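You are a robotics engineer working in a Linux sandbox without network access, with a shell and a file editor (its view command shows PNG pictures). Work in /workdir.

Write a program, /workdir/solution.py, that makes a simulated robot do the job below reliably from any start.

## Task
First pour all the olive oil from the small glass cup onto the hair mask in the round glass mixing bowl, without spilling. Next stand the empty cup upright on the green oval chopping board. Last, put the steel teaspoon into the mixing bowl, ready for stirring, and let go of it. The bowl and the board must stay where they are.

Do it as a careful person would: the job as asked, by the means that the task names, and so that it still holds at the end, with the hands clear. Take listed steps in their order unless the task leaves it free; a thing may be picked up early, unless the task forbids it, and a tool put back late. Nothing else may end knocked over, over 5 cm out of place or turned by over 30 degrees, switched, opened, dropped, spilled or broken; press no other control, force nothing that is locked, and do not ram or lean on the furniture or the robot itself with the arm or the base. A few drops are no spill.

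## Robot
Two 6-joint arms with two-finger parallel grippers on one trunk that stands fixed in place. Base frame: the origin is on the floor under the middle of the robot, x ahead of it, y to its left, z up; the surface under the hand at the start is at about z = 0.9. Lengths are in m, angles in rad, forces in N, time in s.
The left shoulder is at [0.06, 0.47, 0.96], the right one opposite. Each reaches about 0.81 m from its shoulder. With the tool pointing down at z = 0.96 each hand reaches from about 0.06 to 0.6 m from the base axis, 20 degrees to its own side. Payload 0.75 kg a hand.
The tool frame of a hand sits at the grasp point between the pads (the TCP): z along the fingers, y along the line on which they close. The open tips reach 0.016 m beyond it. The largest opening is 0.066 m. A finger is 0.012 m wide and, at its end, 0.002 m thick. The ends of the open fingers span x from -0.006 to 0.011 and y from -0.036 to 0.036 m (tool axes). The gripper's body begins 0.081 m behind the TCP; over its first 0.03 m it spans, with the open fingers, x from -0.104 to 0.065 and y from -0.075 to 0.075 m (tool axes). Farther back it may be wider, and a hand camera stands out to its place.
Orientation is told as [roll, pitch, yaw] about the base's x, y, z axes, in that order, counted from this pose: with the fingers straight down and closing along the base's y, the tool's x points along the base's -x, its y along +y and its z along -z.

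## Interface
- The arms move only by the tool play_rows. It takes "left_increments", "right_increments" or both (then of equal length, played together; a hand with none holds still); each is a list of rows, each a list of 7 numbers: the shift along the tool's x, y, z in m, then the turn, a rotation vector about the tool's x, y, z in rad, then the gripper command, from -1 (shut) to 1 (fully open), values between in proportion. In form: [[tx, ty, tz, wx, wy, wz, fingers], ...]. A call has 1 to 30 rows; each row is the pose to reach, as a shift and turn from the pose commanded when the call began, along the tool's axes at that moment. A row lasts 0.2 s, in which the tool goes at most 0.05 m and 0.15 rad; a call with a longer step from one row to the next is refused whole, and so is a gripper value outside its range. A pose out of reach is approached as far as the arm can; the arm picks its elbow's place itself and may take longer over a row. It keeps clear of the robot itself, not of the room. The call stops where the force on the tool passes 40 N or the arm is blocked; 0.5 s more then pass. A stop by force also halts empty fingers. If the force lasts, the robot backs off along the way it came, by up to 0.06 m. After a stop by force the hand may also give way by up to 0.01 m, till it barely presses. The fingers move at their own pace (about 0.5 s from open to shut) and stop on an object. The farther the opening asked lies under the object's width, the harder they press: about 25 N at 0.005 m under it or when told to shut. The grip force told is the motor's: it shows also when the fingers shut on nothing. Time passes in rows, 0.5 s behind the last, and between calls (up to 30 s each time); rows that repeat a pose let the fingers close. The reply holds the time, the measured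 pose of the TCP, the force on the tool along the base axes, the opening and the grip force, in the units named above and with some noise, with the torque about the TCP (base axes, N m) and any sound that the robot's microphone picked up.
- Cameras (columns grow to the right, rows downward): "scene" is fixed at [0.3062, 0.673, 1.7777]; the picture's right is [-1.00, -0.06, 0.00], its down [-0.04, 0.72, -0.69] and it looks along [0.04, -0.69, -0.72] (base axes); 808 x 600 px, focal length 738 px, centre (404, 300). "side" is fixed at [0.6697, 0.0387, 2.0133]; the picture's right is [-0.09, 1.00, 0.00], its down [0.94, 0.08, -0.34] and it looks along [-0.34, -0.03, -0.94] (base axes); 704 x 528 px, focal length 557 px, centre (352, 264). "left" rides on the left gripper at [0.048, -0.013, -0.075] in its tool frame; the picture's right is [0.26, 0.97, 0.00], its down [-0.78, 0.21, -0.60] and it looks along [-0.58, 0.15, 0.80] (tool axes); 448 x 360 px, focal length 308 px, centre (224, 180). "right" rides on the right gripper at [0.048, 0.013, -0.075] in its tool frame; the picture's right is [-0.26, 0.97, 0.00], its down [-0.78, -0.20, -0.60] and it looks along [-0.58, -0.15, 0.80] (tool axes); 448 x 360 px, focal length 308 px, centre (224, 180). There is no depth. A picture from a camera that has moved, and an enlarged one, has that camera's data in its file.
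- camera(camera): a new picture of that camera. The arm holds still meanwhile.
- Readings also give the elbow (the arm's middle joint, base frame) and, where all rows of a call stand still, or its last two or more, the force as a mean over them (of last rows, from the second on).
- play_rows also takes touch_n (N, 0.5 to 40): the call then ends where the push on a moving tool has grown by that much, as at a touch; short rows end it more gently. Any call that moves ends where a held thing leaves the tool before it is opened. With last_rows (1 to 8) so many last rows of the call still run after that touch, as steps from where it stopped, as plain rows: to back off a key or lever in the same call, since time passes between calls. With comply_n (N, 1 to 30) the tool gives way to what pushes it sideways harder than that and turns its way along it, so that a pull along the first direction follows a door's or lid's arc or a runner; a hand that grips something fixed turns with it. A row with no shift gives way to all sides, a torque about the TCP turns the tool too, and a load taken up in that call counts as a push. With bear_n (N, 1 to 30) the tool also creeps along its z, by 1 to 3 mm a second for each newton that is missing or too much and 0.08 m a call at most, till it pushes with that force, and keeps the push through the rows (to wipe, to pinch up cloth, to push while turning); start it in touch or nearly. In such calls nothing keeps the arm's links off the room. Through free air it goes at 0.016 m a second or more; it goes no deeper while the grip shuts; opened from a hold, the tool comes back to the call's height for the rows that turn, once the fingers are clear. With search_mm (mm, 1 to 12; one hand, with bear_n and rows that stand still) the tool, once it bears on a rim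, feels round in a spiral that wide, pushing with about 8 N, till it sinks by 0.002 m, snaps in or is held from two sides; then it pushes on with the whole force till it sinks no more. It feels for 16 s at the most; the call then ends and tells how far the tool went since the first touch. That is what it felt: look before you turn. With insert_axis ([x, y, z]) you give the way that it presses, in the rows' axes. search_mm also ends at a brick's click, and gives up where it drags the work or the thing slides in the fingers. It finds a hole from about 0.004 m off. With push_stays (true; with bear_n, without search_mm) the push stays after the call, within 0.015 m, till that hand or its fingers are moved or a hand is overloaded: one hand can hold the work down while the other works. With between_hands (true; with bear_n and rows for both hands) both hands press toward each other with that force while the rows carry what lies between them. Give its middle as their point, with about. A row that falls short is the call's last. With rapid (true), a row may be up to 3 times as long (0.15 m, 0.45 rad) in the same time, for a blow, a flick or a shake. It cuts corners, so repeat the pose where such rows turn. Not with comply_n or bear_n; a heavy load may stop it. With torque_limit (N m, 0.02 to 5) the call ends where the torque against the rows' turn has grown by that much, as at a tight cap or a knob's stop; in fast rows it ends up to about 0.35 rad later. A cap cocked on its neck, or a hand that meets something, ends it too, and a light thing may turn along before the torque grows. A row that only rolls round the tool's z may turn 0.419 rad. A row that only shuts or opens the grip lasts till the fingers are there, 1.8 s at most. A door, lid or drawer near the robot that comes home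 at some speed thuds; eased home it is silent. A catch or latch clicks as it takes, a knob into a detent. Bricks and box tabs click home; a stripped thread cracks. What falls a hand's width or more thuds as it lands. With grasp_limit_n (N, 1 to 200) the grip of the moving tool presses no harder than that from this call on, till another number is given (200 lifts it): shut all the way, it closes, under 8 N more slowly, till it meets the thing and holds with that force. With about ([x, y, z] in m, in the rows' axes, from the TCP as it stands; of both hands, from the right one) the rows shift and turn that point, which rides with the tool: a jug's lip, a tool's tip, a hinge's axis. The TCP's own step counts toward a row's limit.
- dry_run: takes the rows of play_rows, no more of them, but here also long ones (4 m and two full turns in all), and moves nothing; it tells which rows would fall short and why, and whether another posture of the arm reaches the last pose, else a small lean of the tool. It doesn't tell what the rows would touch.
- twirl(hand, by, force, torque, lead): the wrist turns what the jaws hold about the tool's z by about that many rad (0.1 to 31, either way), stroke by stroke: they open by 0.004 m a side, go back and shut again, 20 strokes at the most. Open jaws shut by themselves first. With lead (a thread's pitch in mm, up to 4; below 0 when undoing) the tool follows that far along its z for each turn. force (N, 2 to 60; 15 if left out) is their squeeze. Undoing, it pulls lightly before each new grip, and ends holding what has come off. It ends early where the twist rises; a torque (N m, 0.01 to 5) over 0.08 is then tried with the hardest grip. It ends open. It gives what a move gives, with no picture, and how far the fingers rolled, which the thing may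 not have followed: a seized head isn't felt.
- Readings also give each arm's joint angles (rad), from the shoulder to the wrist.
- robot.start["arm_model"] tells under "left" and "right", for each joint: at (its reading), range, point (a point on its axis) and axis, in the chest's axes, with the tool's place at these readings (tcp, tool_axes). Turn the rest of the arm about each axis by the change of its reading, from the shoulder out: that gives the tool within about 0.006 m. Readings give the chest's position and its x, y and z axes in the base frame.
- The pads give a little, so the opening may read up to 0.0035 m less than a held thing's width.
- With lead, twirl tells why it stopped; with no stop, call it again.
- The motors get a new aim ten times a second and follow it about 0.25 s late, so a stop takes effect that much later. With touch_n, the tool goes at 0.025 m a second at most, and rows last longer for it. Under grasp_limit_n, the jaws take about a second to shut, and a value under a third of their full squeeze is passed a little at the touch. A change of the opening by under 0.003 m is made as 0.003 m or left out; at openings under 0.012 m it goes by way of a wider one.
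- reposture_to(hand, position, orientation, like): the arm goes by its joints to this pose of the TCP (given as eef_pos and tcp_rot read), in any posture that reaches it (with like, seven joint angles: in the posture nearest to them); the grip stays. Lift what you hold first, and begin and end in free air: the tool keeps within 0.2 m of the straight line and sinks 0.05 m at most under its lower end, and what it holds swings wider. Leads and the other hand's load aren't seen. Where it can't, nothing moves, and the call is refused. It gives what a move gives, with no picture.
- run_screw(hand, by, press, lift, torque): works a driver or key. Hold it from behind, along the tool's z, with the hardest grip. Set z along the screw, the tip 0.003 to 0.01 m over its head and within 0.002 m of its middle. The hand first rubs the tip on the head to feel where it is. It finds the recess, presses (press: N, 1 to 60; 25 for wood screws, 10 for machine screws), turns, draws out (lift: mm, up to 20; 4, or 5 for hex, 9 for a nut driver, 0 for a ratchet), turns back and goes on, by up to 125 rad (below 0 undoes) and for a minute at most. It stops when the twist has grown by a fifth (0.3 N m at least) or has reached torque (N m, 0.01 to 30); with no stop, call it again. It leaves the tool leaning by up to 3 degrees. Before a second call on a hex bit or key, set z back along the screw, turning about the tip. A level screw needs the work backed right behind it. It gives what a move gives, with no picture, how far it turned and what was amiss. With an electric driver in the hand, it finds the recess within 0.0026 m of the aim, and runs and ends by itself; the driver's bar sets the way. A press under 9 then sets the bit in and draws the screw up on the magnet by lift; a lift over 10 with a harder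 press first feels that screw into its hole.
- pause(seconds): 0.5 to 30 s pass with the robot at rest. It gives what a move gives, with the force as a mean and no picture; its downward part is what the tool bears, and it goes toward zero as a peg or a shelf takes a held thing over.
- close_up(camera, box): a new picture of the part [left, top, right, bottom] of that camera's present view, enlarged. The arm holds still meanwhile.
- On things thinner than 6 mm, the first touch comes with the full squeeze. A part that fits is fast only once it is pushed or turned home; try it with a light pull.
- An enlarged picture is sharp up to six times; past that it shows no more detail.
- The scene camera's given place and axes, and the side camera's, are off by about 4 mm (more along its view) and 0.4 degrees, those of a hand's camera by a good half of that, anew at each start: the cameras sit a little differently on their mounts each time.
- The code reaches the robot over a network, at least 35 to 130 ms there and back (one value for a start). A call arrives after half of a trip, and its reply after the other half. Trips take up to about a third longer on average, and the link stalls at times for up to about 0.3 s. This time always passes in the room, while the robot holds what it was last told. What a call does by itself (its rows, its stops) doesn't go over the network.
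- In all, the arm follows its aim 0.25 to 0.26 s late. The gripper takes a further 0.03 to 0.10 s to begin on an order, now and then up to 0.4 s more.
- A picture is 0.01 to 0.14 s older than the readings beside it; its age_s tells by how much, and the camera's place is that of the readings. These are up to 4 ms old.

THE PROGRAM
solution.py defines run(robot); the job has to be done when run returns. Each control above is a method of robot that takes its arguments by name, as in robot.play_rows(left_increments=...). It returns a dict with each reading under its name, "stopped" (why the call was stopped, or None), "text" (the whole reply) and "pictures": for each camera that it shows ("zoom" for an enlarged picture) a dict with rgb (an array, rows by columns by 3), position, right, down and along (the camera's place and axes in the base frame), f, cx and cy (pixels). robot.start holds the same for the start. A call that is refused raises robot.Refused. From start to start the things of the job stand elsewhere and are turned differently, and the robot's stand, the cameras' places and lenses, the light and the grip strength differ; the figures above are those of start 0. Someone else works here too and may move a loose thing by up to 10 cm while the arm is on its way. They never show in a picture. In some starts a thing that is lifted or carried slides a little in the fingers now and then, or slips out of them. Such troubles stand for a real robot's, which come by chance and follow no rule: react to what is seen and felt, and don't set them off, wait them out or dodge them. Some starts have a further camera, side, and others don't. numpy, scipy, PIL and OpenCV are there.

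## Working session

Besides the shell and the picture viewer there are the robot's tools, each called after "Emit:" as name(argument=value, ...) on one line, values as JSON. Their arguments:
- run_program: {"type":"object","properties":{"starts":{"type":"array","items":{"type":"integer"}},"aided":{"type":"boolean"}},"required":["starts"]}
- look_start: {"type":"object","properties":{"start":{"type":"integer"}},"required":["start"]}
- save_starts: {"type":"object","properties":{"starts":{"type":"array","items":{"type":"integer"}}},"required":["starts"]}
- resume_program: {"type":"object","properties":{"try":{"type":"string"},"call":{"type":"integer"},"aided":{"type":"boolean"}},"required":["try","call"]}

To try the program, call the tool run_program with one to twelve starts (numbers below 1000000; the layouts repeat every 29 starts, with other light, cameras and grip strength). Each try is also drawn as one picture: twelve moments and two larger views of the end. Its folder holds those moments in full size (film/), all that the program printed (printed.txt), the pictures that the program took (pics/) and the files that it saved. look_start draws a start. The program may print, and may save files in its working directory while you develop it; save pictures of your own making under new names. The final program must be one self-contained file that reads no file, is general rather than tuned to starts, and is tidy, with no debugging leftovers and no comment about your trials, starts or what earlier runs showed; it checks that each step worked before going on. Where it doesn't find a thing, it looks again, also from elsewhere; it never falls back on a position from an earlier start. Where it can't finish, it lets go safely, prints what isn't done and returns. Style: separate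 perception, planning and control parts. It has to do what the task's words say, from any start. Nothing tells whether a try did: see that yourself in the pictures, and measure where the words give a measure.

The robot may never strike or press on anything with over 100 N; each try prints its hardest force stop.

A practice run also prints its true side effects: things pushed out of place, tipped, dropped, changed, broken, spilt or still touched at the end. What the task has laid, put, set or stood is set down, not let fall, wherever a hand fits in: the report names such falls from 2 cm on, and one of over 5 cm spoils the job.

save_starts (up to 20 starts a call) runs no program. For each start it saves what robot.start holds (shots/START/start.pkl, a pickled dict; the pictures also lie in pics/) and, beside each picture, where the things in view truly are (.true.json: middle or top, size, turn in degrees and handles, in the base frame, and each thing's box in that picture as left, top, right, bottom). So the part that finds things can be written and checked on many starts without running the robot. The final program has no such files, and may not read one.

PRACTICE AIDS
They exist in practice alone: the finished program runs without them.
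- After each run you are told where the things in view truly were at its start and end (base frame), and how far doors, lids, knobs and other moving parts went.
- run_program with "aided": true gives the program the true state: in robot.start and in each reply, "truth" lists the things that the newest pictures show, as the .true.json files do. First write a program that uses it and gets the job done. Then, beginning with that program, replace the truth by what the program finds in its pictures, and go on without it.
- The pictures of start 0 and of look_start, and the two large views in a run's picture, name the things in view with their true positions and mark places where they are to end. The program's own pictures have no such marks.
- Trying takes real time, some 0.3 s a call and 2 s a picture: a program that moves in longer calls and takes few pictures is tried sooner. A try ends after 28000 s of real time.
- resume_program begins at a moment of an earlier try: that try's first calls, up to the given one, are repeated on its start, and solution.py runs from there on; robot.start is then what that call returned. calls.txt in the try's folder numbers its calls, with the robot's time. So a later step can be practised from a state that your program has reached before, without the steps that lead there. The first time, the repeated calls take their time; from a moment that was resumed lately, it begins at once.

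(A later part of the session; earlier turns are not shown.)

```bash
cd /workdir; mkdir -p dev; cat > dev/summ.py <<'E'
import pickle,json,glob,sys,numpy as np
for s in range(40):
    d=pickle.load(open(f'shots/{s}/start.pkl','rb'))
    T=json.load(open(f'shots/{s}/pics/000_scene.true.json'))['things']
    g={t['name']:t for t in T}
    def f(n):
        t=g.get(n)
        if not t: return 'NA'
        return f"{t['centre']} {t['size']} {t['yaw']}"
    print(s,list(d['pictures'].keys()),d['left_eef_pos'],d['right_eef_pos'])
    for n in ['small glass cup','glass mixing bowl','teaspoon','oval chopping board']: print('    ',n,f(n), g.get(n,{}).get('foot_top_z'))
    p=d['pictures']['scene']; print('     scene',p['position'],p['along'],p['f'],p['rgb'].shape)
    if 'side' in d['pictures']:
        p=d['pictures']['side']; print('     side',p['position'],p['along'],p['f'],p['rgb'].shape)
E
python3 dev/summ.py
```

```text
0 ['scene', 'right', 'left', 'side'] [0.3003, 0.47, 1.158] [0.3006, -0.4701, 1.1579]
     small glass cup [0.392, 0.056, 0.925] [0.079, 0.077, 0.051] -1.0 [0.9, 0.951]
     glass mixing bowl [0.424, -0.084, 0.936] [0.168, 0.166, 0.071] 3.0 [0.9, 0.971]
     teaspoon [0.443, -0.383, 0.907] [0.14, 0.029, 0.014] -7.0 [0.9, 0.914]
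     oval chopping board [0.47, 0.238, 0.902] [0.343, 0.248, 0.005] 0.0 [0.9, 0.905]
     scene [0.3062 0.673  1.7777] [ 0.0403 -0.6929 -0.7199] 738.2 (600, 808, 3)
     side [0.6697 0.0387 2.0133] [-0.3386 -0.029  -0.9405] 557.2 (528, 704, 3)
1 ['scene', 'right', 'left', 'side'] [0.3006, 0.4696, 1.1579] [0.3004, -0.4701, 1.158]
     small glass cup [0.532, 0.1, 0.925] [0.079, 0.077, 0.051] -113.0 [0.9, 0.951]
     glass mixing bowl [0.47, -0.05, 0.936] [0.168, 0.166, 0.071] -90.0 [0.9, 0.971]
     teaspoon [0.325, -0.262, 0.907] [0.14, 0.029, 0.014] 172.0 [0.9, 0.914]
     oval chopping board [0.47, 0.288, 0.902] [0.343, 0.248, 0.005] 0.0 [0.9, 0.905]
     scene [ 0.8523 -0.103   1.8756] [-0.5362  0.0792 -0.8404] 627.3 (600, 808, 3)
     side [-0.136   0.0765  2.3173] [ 0.3742 -0.0567 -0.9256] 725.3 (528, 704, 3)
2 ['scene', 'right', 'left', 'side'] [0.3005, 0.4702, 1.1579] [0.3004, -0.4703, 1.1578]
     small glass cup [0.479, 0.155, 0.925] [0.079, 0.077, 0.051] -63.0 [0.9, 0.951]
     glass mixing bowl [0.407, -0.024, 0.936] [0.168, 0.166, 0.071] 85.0 [0.9, 0.971]
     teaspoon [0.326, -0.212, 0.907] [0.14, 0.029, 0.014] 145.0 [0.9, 0.914]
     oval chopping board [0.47, 0.338, 0.902] [0.343, 0.248, 0.005] 0.0 [0.9, 0.905]
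     scene [ 0.727  -0.5989  1.7223] [-0.4331  0.5835 -0.687 ] 813.1 (600, 808, 3)
     side [ 0.2205 -0.0524  2.0606] [ 0.0721  0.0919 -0.9932] 527.9 (528, 704, 3)
3 ['scene', 'right', 'left', 'side'] [0.3006, 0.4706, 1.1576] [0.3007, -0.47, 1.1583]
     small glass cup [0.477, 0.103, 0.925] [0.079, 0.077, 0.051] -108.0 [0.9, 0.951]
     glass mixing bowl [0.47, -0.05, 0.936] [0.168, 0.166, 0.071] -90.0 [0.9, 0.971]
     teaspoon [0.482, -0.218, 0.907] [0.14, 0.029, 0.014] -73.0 [0.9, 0.914]
     oval chopping board [0.47, 0.288, 0.902] [0.343, 0.248, 0.005] 0.0 [0.9, 0.905]
     scene [-0.1665 -0.5807  1.5902] [ 0.633   0.5818 -0.5106] 797.9 (600, 808, 3)
     side [0.582  0.1248 2.0354] [-0.2127 -0.1063 -0.9713] 725.3 (528, 704, 3)
4 ['scene', 'right', 'left', 'side'] [0.3006, 0.4701, 1.1583] [0.3004, -0.4696, 1.1587]
     small glass cup [0.45, 0.145, 0.925] [0.079, 0.077, 0.051] -4.0 [0.9, 0.951]
     glass mixing bowl [0.47, 0.0, 0.936] [0.168, 0.166, 0.071] -90.0 [0.9, 0.971]
     teaspoon [0.43, -0.282, 0.907] [0.14, 0.029, 0.014] 15.0 [0.9, 0.914]
     oval chopping board [0.47, 0.338, 0.902] [0.343, 0.248, 0.005] 0.0 [0.9, 0.905]
     scene [-0.1002  0.4319  1.7943] [ 0.493  -0.4309 -0.7558] 747.5 (600, 808, 3)
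     side [ 0.4861 -0.0269  2.0557] [-0.1337  0.048  -0.9899] 725.3 (528, 704, 3)
5 ['scene', 'right', 'left', 'side'] [0.3005, 0.4697, 1.1577] [0.3003, -0.4697, 1.158]
     small glass cup [0.43, 0.095, 0.925] [0.079, 0.077, 0.051] 104.0 [0.9, 0.951]
     glass mixing bowl [0.446, -0.093, 0.936] [0.168, 0.166, 0.071] 86.0 [0.9, 0.971]
     teaspoon [0.393, -0.262, 0.907] [0.14, 0.029, 0.014] -144.0 [0.9, 0.914]
     oval chopping board [0.47, 0.288, 0.902] [0.343, 0.248, 0.005] 0.0 [0.9, 0.905]
     scene [0.852  0.6036 1.621 ] [-0.5988 -0.5208 -0.6085] 682.9 (600, 808, 3)
     side [0.6723 0.0265 1.9986] [-0.3376 -0.018  -0.9411] 547.1 (528, 704, 3)
6 ['scene', 'right', 'left', 'side'] [0.3006, 0.4704, 1.1579] [0.3003, -0.4703, 1.1585]
     small glass cup [0.46, 0.139, 0.925] [0.079, 0.077, 0.051] 87.0 [0.9, 0.951]
     glass mixing bowl [0.47, 0.0, 0.936] [0.168, 0.166, 0.071] -90.0 [0.9, 0.971]
     teaspoon [0.308, -0.113, 0.907] [0.14, 0.029, 0.014] -120.0 [0.9, 0.914]
     oval chopping board [0.47, 0.338, 0.902] [0.343, 0.248, 0.005] 0.0 [0.9, 0.905]
     scene [ 0.7015 -0.4117  1.8752] [-0.3988  0.4395 -0.8048] 824.2 (600, 808, 3)
     side [0.2283 0.0842 2.0591] [ 0.1146 -0.0259 -0.9931] 725.3 (528, 704, 3)
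7 ['scene', 'right', 'left', 'side'] [0.3007, 0.4701, 1.1581] [0.3002, -0.4699, 1.1584]
     small glass cup [0.438, 0.147, 0.925] [0.079, 0.077, 0.051] -92.0 [0.9, 0.951]
     glass mixing bowl [0.47, 0.0, 0.936] [0.168, 0.166, 0.071] -90.0 [0.9, 0.971]
     teaspoon [0.39, -0.15, 0.907] [0.14, 0.029, 0.014] -21.0 [0.9, 0.914]
     oval chopping board [0.47, 0.338, 0.902] [0.343, 0.248, 0.005] 0.0 [0.9, 0.905]
     scene [0.8069 0.4289 1.8301] [-0.4527 -0.3824 -0.8055] 691.9 (600, 808, 3)
     side [0.3341 0.1121 2.0544] [ 0.0104 -0.0345 -0.9993] 725.3 (528, 704, 3)
8 ['scene', 'right', 'left', 'side'] [0.3, 0.4704, 1.1581] [0.3008, -0.4706, 1.1579]
     small glass cup [0.515, 0.102, 0.925] [0.079, 0.077, 0.051] 10.0 [0.9, 0.951]
     glass mixing bowl [0.52, -0.05, 0.936] [0.168, 0.166, 0.071] -90.0 [0.9, 0.971]
     teaspoon [0.431, -0.293, 0.907] [0.14, 0.029, 0.014] -129.0 [0.9, 0.914]
     oval chopping board [0.52, 0.288, 0.902] [0.343, 0.248, 0.005] 0.0 [0.9, 0.905]
     scene [ 0.6743 -0.7692  1.5731] [-0.3553  0.7268 -0.5878] 680.6 (600, 808, 3)
     side [ 0.1596 -0.1216  2.0227] [ 0.2044  0.1029 -0.9735] 636.5 (528, 704, 3)
9 ['scene', 'right', 'left', 'side'] [0.3001, 0.4699, 1.1581] [0.3006, -0.4696, 1.1579]
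     small glass cup [0.488, 0.11, 0.925] [0.079, 0.077, 0.051] 21.0 [0.9, 0.951]
     glass mixing bowl [0.476, -0.039, 0.936] [0.168, 0.166, 0.071] 90.0 [0.9, 0.971]
     teaspoon [0.533, -0.318, 0.907] [0.14, 0.029, 0.014] -162.0 [0.9, 0.914]
     oval chopping board [0.52, 0.288, 0.902] [0.343, 0.248, 0.005] 0.0 [0.9, 0.905]
     scene [ 0.6703 -0.7557  1.629 ] [-0.3313  0.6816 -0.6524] 640.0 (600, 808, 3)
     side [0.1066 0.0333 2.0131] [ 0.3077  0.0371 -0.9508] 608.7 (528, 704, 3)
10 ['scene', 'right', 'left', 'side'] [0.3004, 0.4698, 1.1585] [0.3003, -0.4703, 1.1582]
     small glass cup [0.509, 0.043, 0.925] [0.079, 0.077, 0.051] 6.0 [0.9, 0.951]
     glass mixing bowl [0.47, -0.1, 0.936] [0.168, 0.166, 0.071] -90.0 [0.9, 0.971]
     teaspoon [0.449, -0.273, 0.907] [0.14, 0.029, 0.014] -62.0 [0.9, 0.914]
     oval chopping board [0.47, 0.238, 0.902] [0.343, 0.248, 0.005] 0.0 [0.9, 0.905]
     scene [ 0.8279 -0.6107  1.6786] [-0.4822  0.556  -0.677 ] 718.6 (600, 808, 3)
     side [ 0.4563 -0.0238  2.0585] [-0.0991 -0.008  -0.995 ] 725.3 (528, 704, 3)
11 ['scene', 'right', 'left', 'side'] [0.3005, 0.47, 1.1585] [0.3005, -0.47, 1.1588]
     small glass cup [0.425, 0.158, 0.925] [0.079, 0.077, 0.051] -140.0 [0.9, 0.951]
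     glass mixing bowl [0.424, -0.014, 0.936] [0.168, 0.166, 0.071] 90.0 [0.9, 0.971]
     teaspoon [0.29, -0.212, 0.907] [0.14, 0.029, 0.014] 117.0 [0.9, 0.914]
     oval chopping board [0.47, 0.338, 0.902] [0.343, 0.248, 0.005] 0.0 [0.9, 0.905]
     scene [0.5297 0.7556 1.636 ] [-0.2212 -0.712  -0.6664] 593.6 (600, 808, 3)
     side [ 0.0865 -0.1005  2.0389] [ 0.2025  0.02   -0.9791] 641.3 (528, 704, 3)
12 ['scene', 'right', 'left', 'side'] [0.3005, 0.4701, 1.1584] [0.3005, -0.4705, 1.1579]
     small glass cup [0.568, 0.093, 0.925] [0.079, 0.077, 0.051] -91.0 [0.9, 0.951]
     glass mixing bowl [0.407, -0.027, 0.936] [0.168, 0.166, 0.071] 176.0 [0.9, 0.971]
     teaspoon [0.47, -0.226, 0.907] [0.14, 0.029, 0.014] -33.0 [0.9, 0.914]
     oval chopping board [0.52, 0.288, 0.902] [0.343, 0.248, 0.005] 0.0 [0.9, 0.905]
     scene [ 0.7888 -0.6978  1.5943] [-0.4907  0.6481 -0.5824] 711.1 (600, 808, 3)
     side [ 0.0605 -0.0736  1.9951] [ 0.3452 -0.0224 -0.9383] 654.0 (528, 704, 3)
13 ['scene', 'right', 'left', 'side'] [0.3002, 0.4699, 1.158] [0.3002, -0.4694, 1.1583]
     small glass cup [0.5, 0.155, 0.925] [0.079, 0.077, 0.051] -90.0 [0.9, 0.951]
     glass mixing bowl [0.457, 0.015, 0.936] [0.168, 0.166, 0.071] -1.0 [0.9, 0.971]
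     teaspoon [0.41, -0.304, 0.907] [0.14, 0.029, 0.014] -50.0 [0.9, 0.914]
     oval chopping board [0.47, 0.338, 0.902] [0.343, 0.248, 0.005] 0.0 [0.9, 0.905]
     scene [ 0.5453 -0.5917  1.8269] [-0.2306  0.5202 -0.8224] 658.3 (600, 808, 3)
     side [ 0.1496 -0.008   2.0326] [ 0.2303 -0.005  -0.9731] 721.0 (528, 704, 3)
14 ['scene', 'right', 'left', 'side'] [0.3004, 0.47, 1.1583] [0.3008, -0.4695, 1.1581]
     small glass cup [0.462, 0.155, 0.925] [0.079, 0.077, 0.051] -94.0 [0.9, 0.951]
     glass mixing bowl [0.442, -0.025, 0.936] [0.168, 0.166, 0.071] 170.0 [0.9, 0.971]
     teaspoon [0.425, -0.162, 0.907] [0.14, 0.029, 0.014] 12.0 [0.9, 0.914]
     oval chopping board [0.52, 0.338, 0.902] [0.343, 0.248, 0.005] 0.0 [0.9, 0.905]
     scene [0.6943 0.6755 1.7109] [-0.3995 -0.5776 -0.7119] 623.1 (600, 808, 3)
     side [ 0.706  -0.1523  2.0044] [-0.3735  0.1151 -0.9205] 591.9 (528, 704, 3)
15 ['scene', 'right', 'left', 'side'] [0.3003, 0.4698, 1.1584] [0.3007, -0.4705, 1.1581]
     small glass cup [0.528, 0.06, 0.925] [0.079, 0.077, 0.051] 153.0 [0.9, 0.951]
     glass mixing bowl [0.47, -0.1, 0.936] [0.168, 0.166, 0.071] -90.0 [0.9, 0.971]
     teaspoon [0.379, -0.392, 0.907] [0.14, 0.029, 0.014] 151.0 [0.9, 0.914]
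     oval chopping board [0.47, 0.238, 0.902] [0.343, 0.248, 0.005] 0.0 [0.9, 0.905]
     scene [0.0043 0.4409 1.9035] [ 0.3193 -0.4789 -0.8178] 761.7 (600, 808, 3)
     side [0.4234 0.0495 2.0791] [-0.1167 -0.1013 -0.988 ] 594.6 (528, 704, 3)
16 ['scene', 'right', 'left', 'side'] [0.3006, 0.47, 1.158] [0.3006, -0.4704, 1.1583]
     small glass cup [0.386, 0.151, 0.925] [0.079, 0.077, 0.051] -168.0 [0.9, 0.951]
     glass mixing bowl [0.47, 0.0, 0.936] [0.168, 0.166, 0.071] -90.0 [0.9, 0.971]
     teaspoon [0.455, -0.18, 0.907] [0.14, 0.029, 0.014] -142.0 [0.9, 0.914]
     oval chopping board [0.47, 0.338, 0.902] [0.343, 0.248, 0.005] 0.0 [0.9, 0.905]
     scene [ 0.6832 -0.6642  1.6931] [-0.3892  0.6191 -0.682 ] 791.6 (600, 808, 3)
     side [0.5454 0.1763 2.0245] [-0.2019 -0.1204 -0.972 ] 687.7 (528, 704, 3)
17 ['scene', 'right', 'left', 'side'] [0.3003, 0.4696, 1.1575] [0.3006, -0.4705, 1.1584]
     small glass cup [0.498, 0.165, 0.925] [0.079, 0.077, 0.051] -93.0 [0.9, 0.951]
     glass mixing bowl [0.399, -0.012, 0.936] [0.168, 0.166, 0.071] -121.0 [0.9, 0.971]
     teaspoon [0.348, -0.223, 0.907] [0.14, 0.029, 0.014] -169.0 [0.9, 0.914]
     oval chopping board [0.47, 0.338, 0.902] [0.343, 0.248, 0.005] 0.0 [0.9, 0.905]
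     scene [ 0.7662 -0.6507  1.6286] [-0.5057  0.6205 -0.5994] 805.5 (600, 808, 3)
     side [ 0.6005 -0.0904  2.0168] [-0.3043  0.0736 -0.9497] 562.2 (528, 704, 3)
18 ['scene', 'right', 'left', 'side'] [0.3003, 0.4697, 1.1583] [0.2866, -0.2083, 1.2175]
     small glass cup [0.415, 0.063, 0.925] [0.079, 0.077, 0.051] 4.0 [0.9, 0.951]
     glass mixing bowl [0.355, -0.125, 0.936] [0.168, 0.166, 0.071] 154.0 [0.9, 0.971]
     teaspoon [0.406, -0.35, 0.907] [0.14, 0.029, 0.014] 126.0 [0.9, 0.914]
     oval chopping board [0.47, 0.238, 0.902] [0.343, 0.248, 0.005] 0.0 [0.9, 0.905]
     scene [ 0.6695 -0.6065  1.7692] [-0.3457  0.5101 -0.7875] 649.0 (600, 808, 3)
     side [0.3935 0.1254 2.0835] [-0.0738 -0.1514 -0.9857] 644.3 (528, 704, 3)
19 ['scene', 'right', 'left', 'side'] [0.3004, 0.47, 1.1589] [0.3005, -0.4698, 1.1587]
     small glass cup [0.39, 0.144, 0.925] [0.079, 0.077, 0.051] -144.0 [0.9, 0.951]
     glass mixing bowl [0.37, -0.067, 0.936] [0.168, 0.166, 0.071] 127.0 [0.9, 0.971]
     teaspoon [0.409, -0.296, 0.907] [0.14, 0.029, 0.014] -74.0 [0.9, 0.914]
     oval chopping board [0.47, 0.338, 0.902] [0.343, 0.248, 0.005] 0.0 [0.9, 0.905]
     scene [0.6255 0.7215 1.648 ] [-0.3506 -0.6638 -0.6606] 595.3 (600, 808, 3)
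     side [0.0971 0.021  2.0274] [ 0.22   -0.0175 -0.9753] 536.6 (528, 704, 3)
20 ['scene', 'right', 'left', 'side'] [0.3004, 0.4702, 1.1584] [0.3004, -0.4704, 1.1582]
     small glass cup [0.384, 0.153, 0.925] [0.079, 0.077, 0.051] -31.0 [0.9, 0.951]
     glass mixing bowl [0.47, 0.0, 0.936] [0.168, 0.166, 0.071] -90.0 [0.9, 0.971]
     teaspoon [0.393, -0.259, 0.907] [0.14, 0.029, 0.014] -31.0 [0.9, 0.914]
     oval chopping board [0.47, 0.338, 0.902] [0.343, 0.248, 0.005] 0.0 [0.9, 0.905]
     scene [0.8706 0.615  1.5995] [-0.6051 -0.519  -0.6037] 674.7 (600, 808, 3)
     side [ 0.0876 -0.2355  1.9894] [ 0.2563  0.2465 -0.9347] 581.6 (528, 704, 3)
21 ['scene', 'right', 'left', 'side'] [0.3007, 0.4703, 1.158] [0.3008, -0.4701, 1.159]
     small glass cup [0.424, 0.165, 0.925] [0.079, 0.077, 0.051] 100.0 [0.9, 0.951]
     glass mixing bowl [0.399, 0.01, 0.936] [0.168, 0.166, 0.071] -173.0 [0.9, 0.971]
     teaspoon [0.36, -0.163, 0.907] [0.14, 0.029, 0.014] 142.0 [0.9, 0.914]
     oval chopping board [0.47, 0.338, 0.902] [0.343, 0.248, 0.005] 0.0 [0.9, 0.905]
     scene [ 0.3937 -0.5933  1.8478] [-0.115   0.6215 -0.7749] 745.4 (600, 808, 3)
     side [ 0.6642 -0.0141  2.0036] [-0.354   0.0105 -0.9352] 549.2 (528, 704, 3)
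22 ['scene', 'right', 'left', 'side'] [0.3001, 0.4699, 1.1584] [0.3008, -0.4701, 1.1583]
     small glass cup [0.44, 0.142, 0.925] [0.079, 0.077, 0.051] 0.0 [0.9, 0.951]
     glass mixing bowl [0.454, -0.005, 0.936] [0.168, 0.166, 0.071] -84.0 [0.9, 0.971]
     teaspoon [0.431, -0.189, 0.907] [0.14, 0.029, 0.014] -97.0 [0.9, 0.914]
     oval chopping board [0.47, 0.338, 0.902] [0.343, 0.248, 0.005] 0.0 [0.9, 0.905]
     scene [ 0.2995 -0.796   1.6071] [ 0.0672  0.8223 -0.565 ] 770.5 (600, 808, 3)
     side [0.6296 0.0288 2.026 ] [-0.2801 -0.0196 -0.9598] 552.2 (528, 704, 3)
23 ['scene', 'right', 'left', 'side'] [0.3, 0.4701, 1.1582] [0.3007, -0.4699, 1.1579]
     small glass cup [0.511, 0.069, 0.925] [0.079, 0.077, 0.051] 2.0 [0.9, 0.951]
     glass mixing bowl [0.344, 0.006, 0.936] [0.168, 0.166, 0.071] -11.0 [0.9, 0.971]
     teaspoon [0.45, -0.312, 0.907] [0.14, 0.029, 0.014] 94.0 [0.9, 0.914]
     oval chopping board [0.47, 0.288, 0.902] [0.343, 0.248, 0.005] 0.0 [0.9, 0.905]
     scene [ 0.5923 -0.7665  1.5664] [-0.2916  0.7512 -0.5921] 594.3 (600, 808, 3)
     side [ 0.5933 -0.2006  1.9924] [-0.3065  0.1476 -0.9403] 636.7 (528, 704, 3)
24 ['scene', 'right', 'left', 'side'] [0.3001, 0.4699, 1.1585] [0.3002, -0.4701, 1.1582]
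     small glass cup [0.391, 0.166, 0.925] [0.079, 0.077, 0.051] -49.0 [0.9, 0.951]
     glass mixing bowl [0.412, -0.02, 0.936] [0.168, 0.166, 0.071] -24.0 [0.9, 0.971]
     teaspoon [0.401, -0.235, 0.907] [0.14, 0.029, 0.014] 171.0 [0.9, 0.914]
     oval chopping board [0.47, 0.388, 0.902] [0.343, 0.248, 0.005] 0.0 [0.9, 0.905]
     scene [0.7677 0.7194 1.6401] [-0.4797 -0.6077 -0.6329] 635.6 (600, 808, 3)
     side [0.4502 0.0418 2.1001] [-0.1168  0.0254 -0.9928] 725.3 (528, 704, 3)
25 ['scene', 'right', 'left', 'side'] [0.3005, 0.4695, 1.1584] [0.3005, -0.4698, 1.1587]
     small glass cup [0.515, 0.108, 0.925] [0.079, 0.077, 0.051] 5.0 [0.9, 0.951]
     glass mixing bowl [0.45, -0.068, 0.936] [0.168, 0.166, 0.071] 168.0 [0.9, 0.971]
     teaspoon [0.56, -0.285, 0.907] [0.14, 0.029, 0.014] -91.0 [0.9, 0.914]
     oval chopping board [0.52, 0.288, 0.902] [0.343, 0.248, 0.005] 0.0 [0.9, 0.905]
     scene [ 0.7808 -0.5642  1.7766] [-0.3636  0.501  -0.7854] 668.4 (600, 808, 3)
     side [0.5382 0.0578 2.0546] [-0.1298 -0.0821 -0.9881] 713.7 (528, 704, 3)
26 ['scene', 'right', 'left', 'side'] [0.3007, 0.4698, 1.1582] [0.3003, -0.4701, 1.1586]
     small glass cup [0.514, 0.112, 0.925] [0.079, 0.077, 0.051] -9.0 [0.9, 0.951]
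     glass mixing bowl [0.47, -0.05, 0.936] [0.168, 0.166, 0.071] -90.0 [0.9, 0.971]
     teaspoon [0.296, -0.179, 0.907] [0.14, 0.029, 0.014] 153.0 [0.9, 0.914]
     oval chopping board [0.47, 0.288, 0.902] [0.343, 0.248, 0.005] 0.0 [0.9, 0.905]
     scene [0.6261 0.5873 1.7617] [-0.3479 -0.535  -0.7699] 663.3 (600, 808, 3)
     side [ 0.6643 -0.3216  2.3069] [-0.2751  0.2516 -0.9279] 725.3 (528, 704, 3)
27 ['scene', 'right', 'left', 'side'] [0.3006, 0.4702, 1.1581] [0.3001, -0.4699, 1.1587]
     small glass cup [0.531, 0.107, 0.925] [0.079, 0.077, 0.051] -1.0 [0.9, 0.951]
     glass mixing bowl [0.391, -0.121, 0.936] [0.168, 0.166, 0.071] 159.0 [0.9, 0.971]
     teaspoon [0.408, -0.321, 0.907] [0.14, 0.029, 0.014] -126.0 [0.9, 0.914]
     oval chopping board [0.47, 0.288, 0.902] [0.343, 0.248, 0.005] 0.0 [0.9, 0.905]
     scene [ 0.7573 -0.6059  1.7039] [-0.4601  0.5241 -0.7167] 673.4 (600, 808, 3)
     side [0.6864 0.1055 1.989 ] [-0.3728 -0.0812 -0.9244] 562.4 (528, 704, 3)
28 ['scene', 'right', 'left', 'side'] [0.3006, 0.4703, 1.1581] [0.3006, -0.4696, 1.1583]
     small glass cup [0.525, 0.165, 0.925] [0.079, 0.077, 0.051] -105.0 [0.9, 0.951]
     glass mixing bowl [0.47, 0.0, 0.936] [0.168, 0.166, 0.071] -90.0 [0.9, 0.971]
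     teaspoon [0.359, -0.174, 0.907] [0.14, 0.029, 0.014] -98.0 [0.9, 0.914]
     oval chopping board [0.47, 0.338, 0.902] [0.343, 0.248, 0.005] 0.0 [0.9, 0.905]
     scene [0.8448 0.626  1.6018] [-0.585  -0.5351 -0.6095] 666.9 (600, 808, 3)
     side [0.6504 0.123  2.0025] [-0.3144 -0.0885 -0.9452] 566.5 (528, 704, 3)
29 ['scene', 'right', 'left', 'side'] [0.3002, 0.47, 1.158] [0.3006, -0.4701, 1.158]
     small glass cup [0.392, 0.056, 0.925] [0.079, 0.077, 0.051] -1.0 [0.9, 0.951]
     glass mixing bowl [0.424, -0.084, 0.936] [0.168, 0.166, 0.071] 3.0 [0.9, 0.971]
     teaspoon [0.443, -0.383, 0.907] [0.14, 0.029, 0.014] -7.0 [0.9, 0.914]
     oval chopping board [0.47, 0.238, 0.902] [0.343, 0.248, 0.005] 0.0 [0.9, 0.905]
     scene [-0.3557  0.868   1.7517] [ 0.5625 -0.6543 -0.5054] 824.2 (600, 808, 3)
     side [ 0.0987 -0.0101  2.0302] [ 0.2507  0.0085 -0.968 ] 535.6 (528, 704, 3)
30 ['scene', 'right', 'left', 'side'] [0.3005, 0.4696, 1.1577] [0.3004, -0.47, 1.1581]
     small glass cup [0.532, 0.1, 0.925] [0.079, 0.077, 0.051] -113.0 [0.9, 0.951]
     glass mixing bowl [0.47, -0.05, 0.936] [0.168, 0.166, 0.071] -90.0 [0.9, 0.971]
     teaspoon [0.325, -0.262, 0.907] [0.14, 0.029, 0.014] 172.0 [0.9, 0.914]
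     oval chopping board [0.47, 0.288, 0.902] [0.343, 0.248, 0.005] 0.0 [0.9, 0.905]
     scene [0.9193 0.025  1.8295] [-0.5986 -0.0191 -0.8008] 624.3 (600, 808, 3)
     side [0.0549 0.0207 2.0148] [ 0.2897 -0.0186 -0.9569] 535.1 (528, 704, 3)
31 ['scene', 'right', 'left', 'side'] [0.3005, 0.4703, 1.1577] [0.3004, -0.4704, 1.1582]
     small glass cup [0.479, 0.155, 0.925] [0.079, 0.077, 0.051] -63.0 [0.9, 0.951]
     glass mixing bowl [0.407, -0.024, 0.936] [0.168, 0.166, 0.071] 85.0 [0.9, 0.971]
     teaspoon [0.326, -0.212, 0.907] [0.14, 0.029, 0.014] 145.0 [0.9, 0.914]
     oval chopping board [0.47, 0.338, 0.902] [0.343, 0.248, 0.005] 0.0 [0.9, 0.905]
     scene [0.6765 0.4749 1.8518] [-0.3783 -0.4039 -0.8329] 653.1 (600, 808, 3)
     side [-0.0135  0.0929  2.0014] [ 0.3646 -0.0852 -0.9273] 559.1 (528, 704, 3)
32 ['scene', 'right', 'left', 'side'] [0.3007, 0.4705, 1.1572] [0.3007, -0.4701, 1.1584]
     small glass cup [0.477, 0.103, 0.925] [0.079, 0.077, 0.051] -108.0 [0.9, 0.951]
     glass mixing bowl [0.47, -0.05, 0.936] [0.168, 0.166, 0.071] -90.0 [0.9, 0.971]
     teaspoon [0.482, -0.218, 0.907] [0.14, 0.029, 0.014] -73.0 [0.9, 0.914]
     oval chopping board [0.47, 0.288, 0.902] [0.343, 0.248, 0.005] 0.0 [0.9, 0.905]
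     scene [0.5683 0.6205 1.8035] [-0.2455 -0.5601 -0.7912] 684.1 (600, 808, 3)
     side [ 0.6627 -0.1404  2.0128] [-0.3217  0.0694 -0.9443] 635.0 (528, 704, 3)
33 ['scene', 'right', 'left', 'side'] [0.3002, 0.4699, 1.1584] [0.3007, -0.4697, 1.1586]
     small glass cup [0.45, 0.145, 0.925] [0.079, 0.077, 0.051] -4.0 [0.9, 0.951]
     glass mixing bowl [0.47, 0.0, 0.936] [0.168, 0.166, 0.071] -90.0 [0.9, 0.971]
     teaspoon [0.43, -0.282, 0.907] [0.14, 0.029, 0.014] 15.0 [0.9, 0.914]
     oval chopping board [0.47, 0.338, 0.902] [0.343, 0.248, 0.005] 0.0 [0.9, 0.905]
     scene [0.6968 0.4831 1.8632] [-0.3501 -0.4218 -0.8363] 687.0 (600, 808, 3)
     side [0.0849 0.1637 1.9951] [ 0.3076 -0.1172 -0.9443] 635.5 (528, 704, 3)
34 ['scene', 'right', 'left', 'side'] [0.3004, 0.4699, 1.1575] [0.3002, -0.4696, 1.1582]
     small glass cup [0.43, 0.095, 0.925] [0.079, 0.077, 0.051] 104.0 [0.9, 0.951]
     glass mixing bowl [0.446, -0.093, 0.936] [0.168, 0.166, 0.071] 86.0 [0.9, 0.971]
     teaspoon [0.393, -0.262, 0.907] [0.14, 0.029, 0.014] -144.0 [0.9, 0.914]
     oval chopping board [0.47, 0.288, 0.902] [0.343, 0.248, 0.005] 0.0 [0.9, 0.905]
     scene [-0.0444  0.5253  1.7833] [ 0.4136 -0.5256 -0.7434] 665.1 (600, 808, 3)
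     side [ 0.638  -0.0132  2.0108] [-0.307   0.0102 -0.9517] 546.4 (528, 704, 3)
35 ['scene', 'right', 'left', 'side'] [0.3003, 0.4705, 1.1576] [0.3006, -0.4705, 1.1585]
     small glass cup [0.46, 0.139, 0.925] [0.079, 0.077, 0.051] 87.0 [0.9, 0.951]
     glass mixing bowl [0.47, 0.0, 0.936] [0.168, 0.166, 0.071] -90.0 [0.9, 0.971]
     teaspoon [0.308, -0.113, 0.907] [0.14, 0.029, 0.014] -120.0 [0.9, 0.914]
     oval chopping board [0.47, 0.338, 0.902] [0.343, 0.248, 0.005] 0.0 [0.9, 0.905]
     scene [0.6365 0.7281 1.6195] [-0.3503 -0.6733 -0.6511] 621.4 (600, 808, 3)
     side [ 0.361  -0.242   2.0335] [-0.0979  0.2841 -0.9538] 725.3 (528, 704, 3)
36 ['scene', 'right', 'left', 'side'] [0.3008, 0.4699, 1.1586] [0.3, -0.4698, 1.1584]
     small glass cup [0.438, 0.147, 0.925] [0.079, 0.077, 0.051] -92.0 [0.9, 0.951]
     glass mixing bowl [0.47, 0.0, 0.936] [0.168, 0.166, 0.071] -90.0 [0.9, 0.971]
     teaspoon [0.39, -0.15, 0.907] [0.14, 0.029, 0.014] -21.0 [0.9, 0.914]
     oval chopping board [0.47, 0.338, 0.902] [0.343, 0.248, 0.005] 0.0 [0.9, 0.905]
     scene [-0.208   0.4172  1.7283] [ 0.6052 -0.4301 -0.6699] 774.4 (600, 808, 3)
     side [0.634  0.2015 1.9999] [-0.2903 -0.142  -0.9463] 606.1 (528, 704, 3)
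37 ['scene', 'right', 'left', 'side'] [0.3005, 0.4704, 1.158] [0.3008, -0.4705, 1.1578]
     small glass cup [0.515, 0.102, 0.925] [0.079, 0.077, 0.051] 10.0 [0.9, 0.951]
     glass mixing bowl [0.52, -0.05, 0.936] [0.168, 0.166, 0.071] -90.0 [0.9, 0.971]
     teaspoon [0.431, -0.293, 0.907] [0.14, 0.029, 0.014] -129.0 [0.9, 0.914]
     oval chopping board [0.52, 0.288, 0.902] [0.343, 0.248, 0.005] 0.0 [0.9, 0.905]
     scene [0.4571 0.7451 1.6831] [-0.0472 -0.7268 -0.6853] 624.3 (600, 808, 3)
     side [0.6898 0.0609 2.0117] [-0.3085 -0.0358 -0.9506] 555.5 (528, 704, 3)
38 ['scene', 'right', 'left', 'side'] [0.3002, 0.4697, 1.1583] [0.3006, -0.4698, 1.1577]
     small glass cup [0.488, 0.11, 0.925] [0.079, 0.077, 0.051] 21.0 [0.9, 0.951]
     glass mixing bowl [0.476, -0.039, 0.936] [0.168, 0.166, 0.071] 90.0 [0.9, 0.971]
     teaspoon [0.533, -0.318, 0.907] [0.14, 0.029, 0.014] -162.0 [0.9, 0.914]
     oval chopping board [0.52, 0.288, 0.902] [0.343, 0.248, 0.005] 0.0 [0.9, 0.905]
     scene [ 0.8693 -0.5708  1.7285] [-0.4658  0.5011 -0.7293] 642.9 (600, 808, 3)
     side [ 0.4692 -0.1729  2.0525] [-0.0713  0.1392 -0.9877] 580.2 (528, 704, 3)
39 ['scene', 'right', 'left', 'side'] [0.3005, 0.4698, 1.1583] [0.3006, -0.4704, 1.1582]
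     small glass cup [0.509, 0.043, 0.925] [0.079, 0.077, 0.051] 6.0 [0.9, 0.951]
     glass mixing bowl [0.47, -0.1, 0.936] [0.168, 0.166, 0.071] -90.0 [0.9, 0.971]
     teaspoon [0.449, -0.273, 0.907] [0.14, 0.029, 0.014] -62.0 [0.9, 0.914]
     oval chopping board [0.47, 0.238, 0.902] [0.343, 0.248, 0.005] 0.0 [0.9, 0.905]
     scene [ 0.9094 -0.8071  1.9776] [-0.4467  0.5447 -0.7098] 824.2 (600, 808, 3)
     side [0.6567 0.0432 2.0217] [-0.3047 -0.0277 -0.952 ] 558.2 (528, 704, 3)
```

```bash
cd /workdir; cat > dev/mont.py <<'E'
import pickle,sys,numpy as np,cv2
cam=sys.argv[1]; a,b=int(sys.argv[2]),int(sys.argv[3]); cols=int(sys.argv[4]); sc=float(sys.argv[5])
ims=[]
for s in range(a,b):
    d=pickle.load(open(f'shots/{s}/start.pkl','rb'))
    if cam not in d['pictures']: continue
    im=d['pictures'][cam]['rgb'][:,:,::-1].copy()
    im=cv2.resize(im,None,fx=sc,fy=sc,interpolation=cv2.INTER_AREA)
    cv2.putText(im,str(s),(5,25),0,0.8,(0,0,255),2); ims.append(im)
while len(ims)%cols: ims.append(ims[0]*0)
cv2.imwrite('dev/m_%s_%d.png'%(cam,a),np.vstack([np.hstack(ims[i:i+cols]) for i in range(0,len(ims),cols)]))
E
python3 dev/mont.py scene 0 16 4 0.6; python3 dev/mont.py scene 16 32 4 0.6;  python3 dev/mont.py side 0 16 4 0.6
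```

```text
(no output)
```

View /workdir/dev/m_scene_0.png

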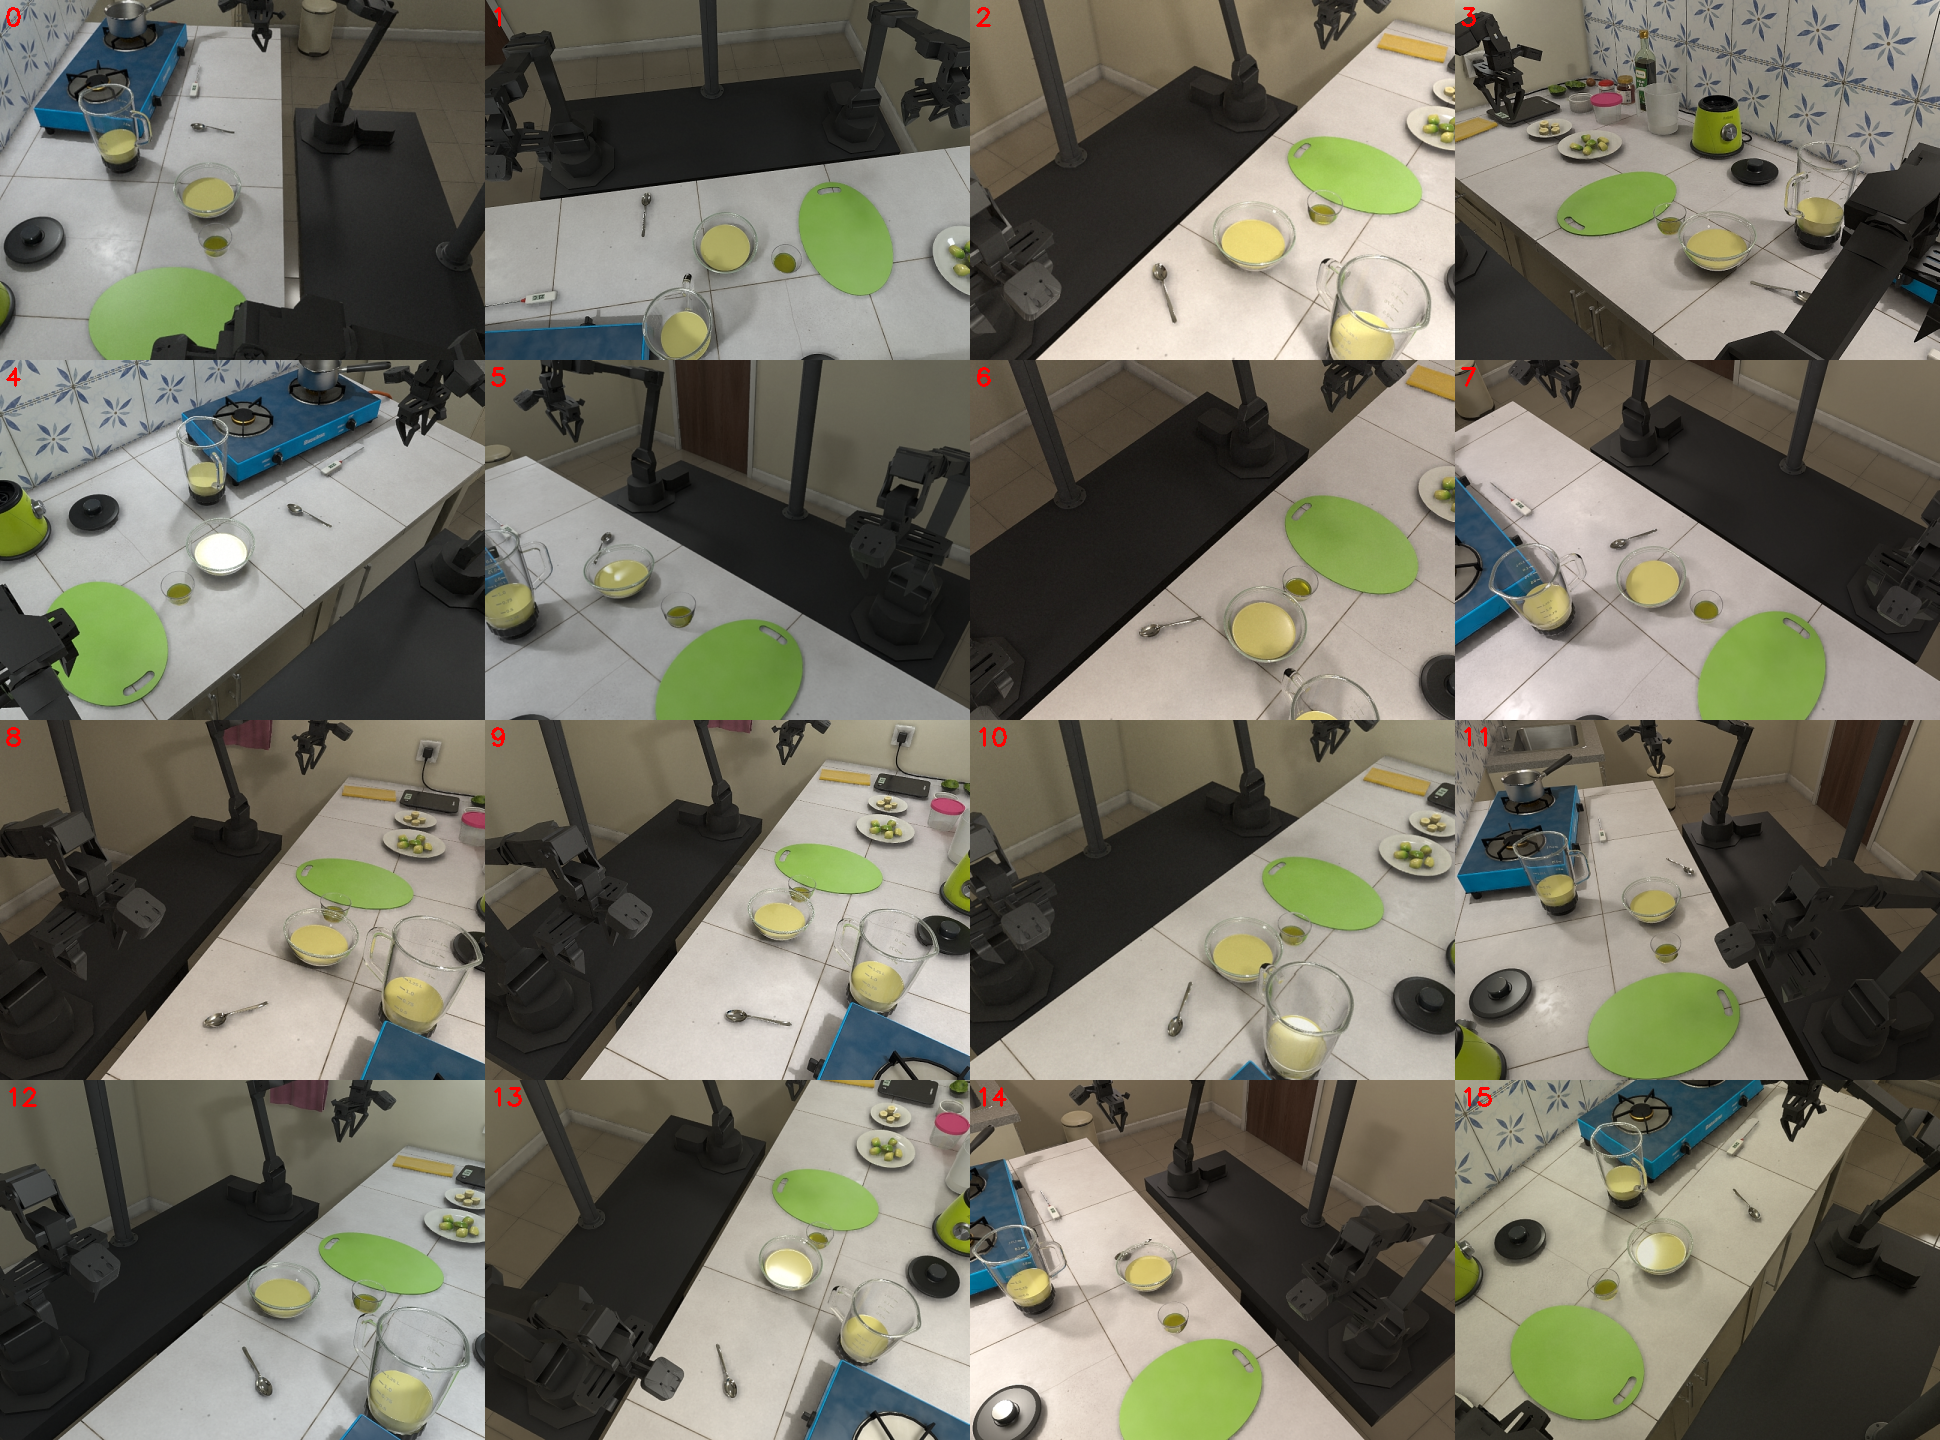

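View /workdir/dev/m_side_0.png

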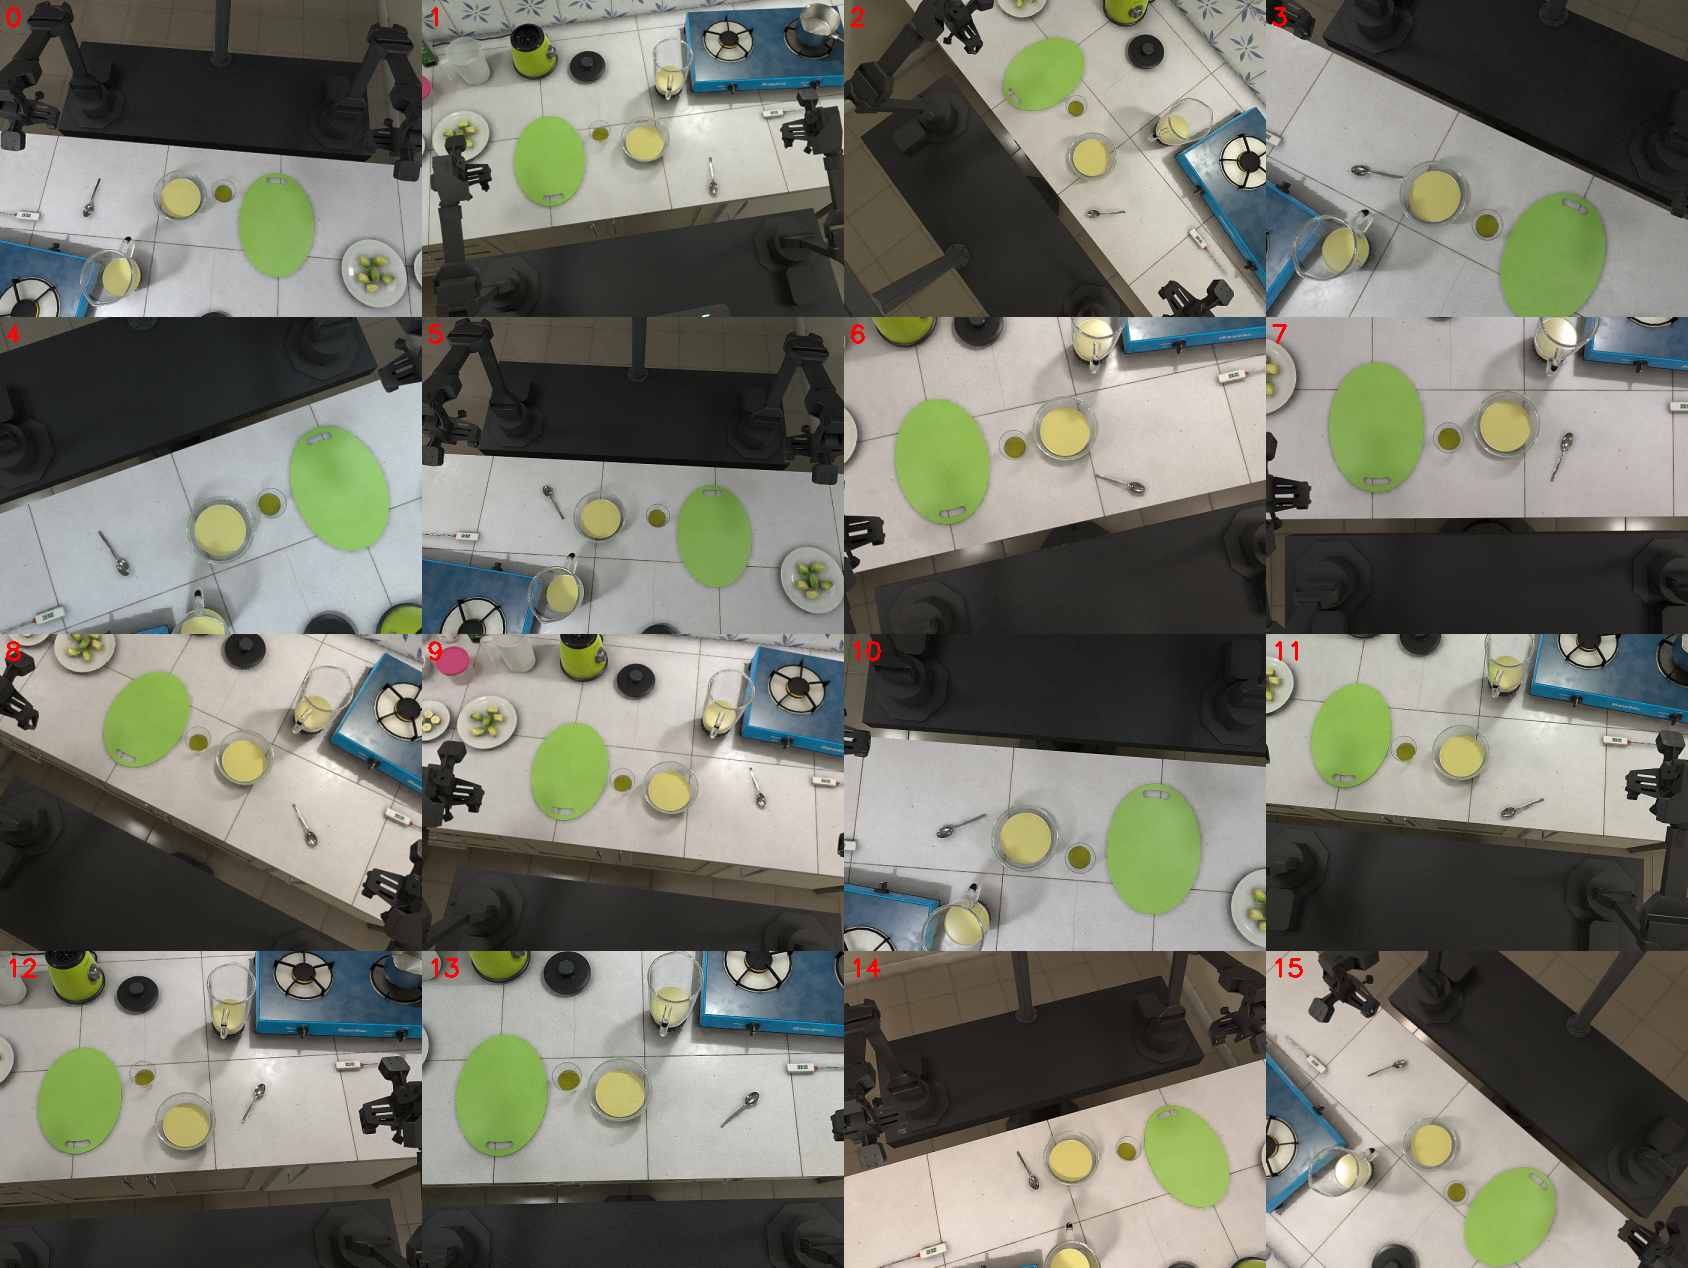

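```bash
cd /workdir; cat > solution.py <<'E'
import numpy as np, pickle
def proj(p,X):
    d=np.array(X)-np.array(p['position'])
    return np.array([p['cx']+p['f']*d@p['right']/(d@p['along']),p['cy']+p['f']*d@p['down']/(d@p['along'])])
def run(robot):
    print(type(robot), [a for a in dir(robot) if not a.startswith('_')])
    T=robot.start['truth']
    print(type(T)); print(T)
    th=T['things'] if isinstance(T,dict) else T
    g={t['name']:t for t in th}
    for cam in ['scene','side']:
        p=robot.start['pictures'][cam]
        for n,h in [('small glass cup',60),('glass mixing bowl',100),('teaspoon',70)]:
            u=proj(p,g[n]['centre'])
            r=robot.close_up(camera=cam,box=[int(u[0]-h),int(u[1]-h*.75),int(u[0]+h),int(u[1]+h*.75)])
            print(r['text']); z=r['pictures']['zoom']; print({k:(v if k!='rgb' else v.shape) for k,v in z.items()})
    r=robot.play_rows(left_increments=[[0,0,0.02*i,0,0,0,1] for i in range(1,4)])
    print(r['text']); print(r.keys()); print(r['pictures'].keys())
    r=robot.dry_run(left_increments=[[-0.5,0,0.02*i,0,0,0,1] for i in range(1,4)])
    print(r['text']); print(r.keys())
    r=robot.pause(seconds=0.5)
    print(r['text']); print(r.keys())
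E
```

```text
(no output)
```

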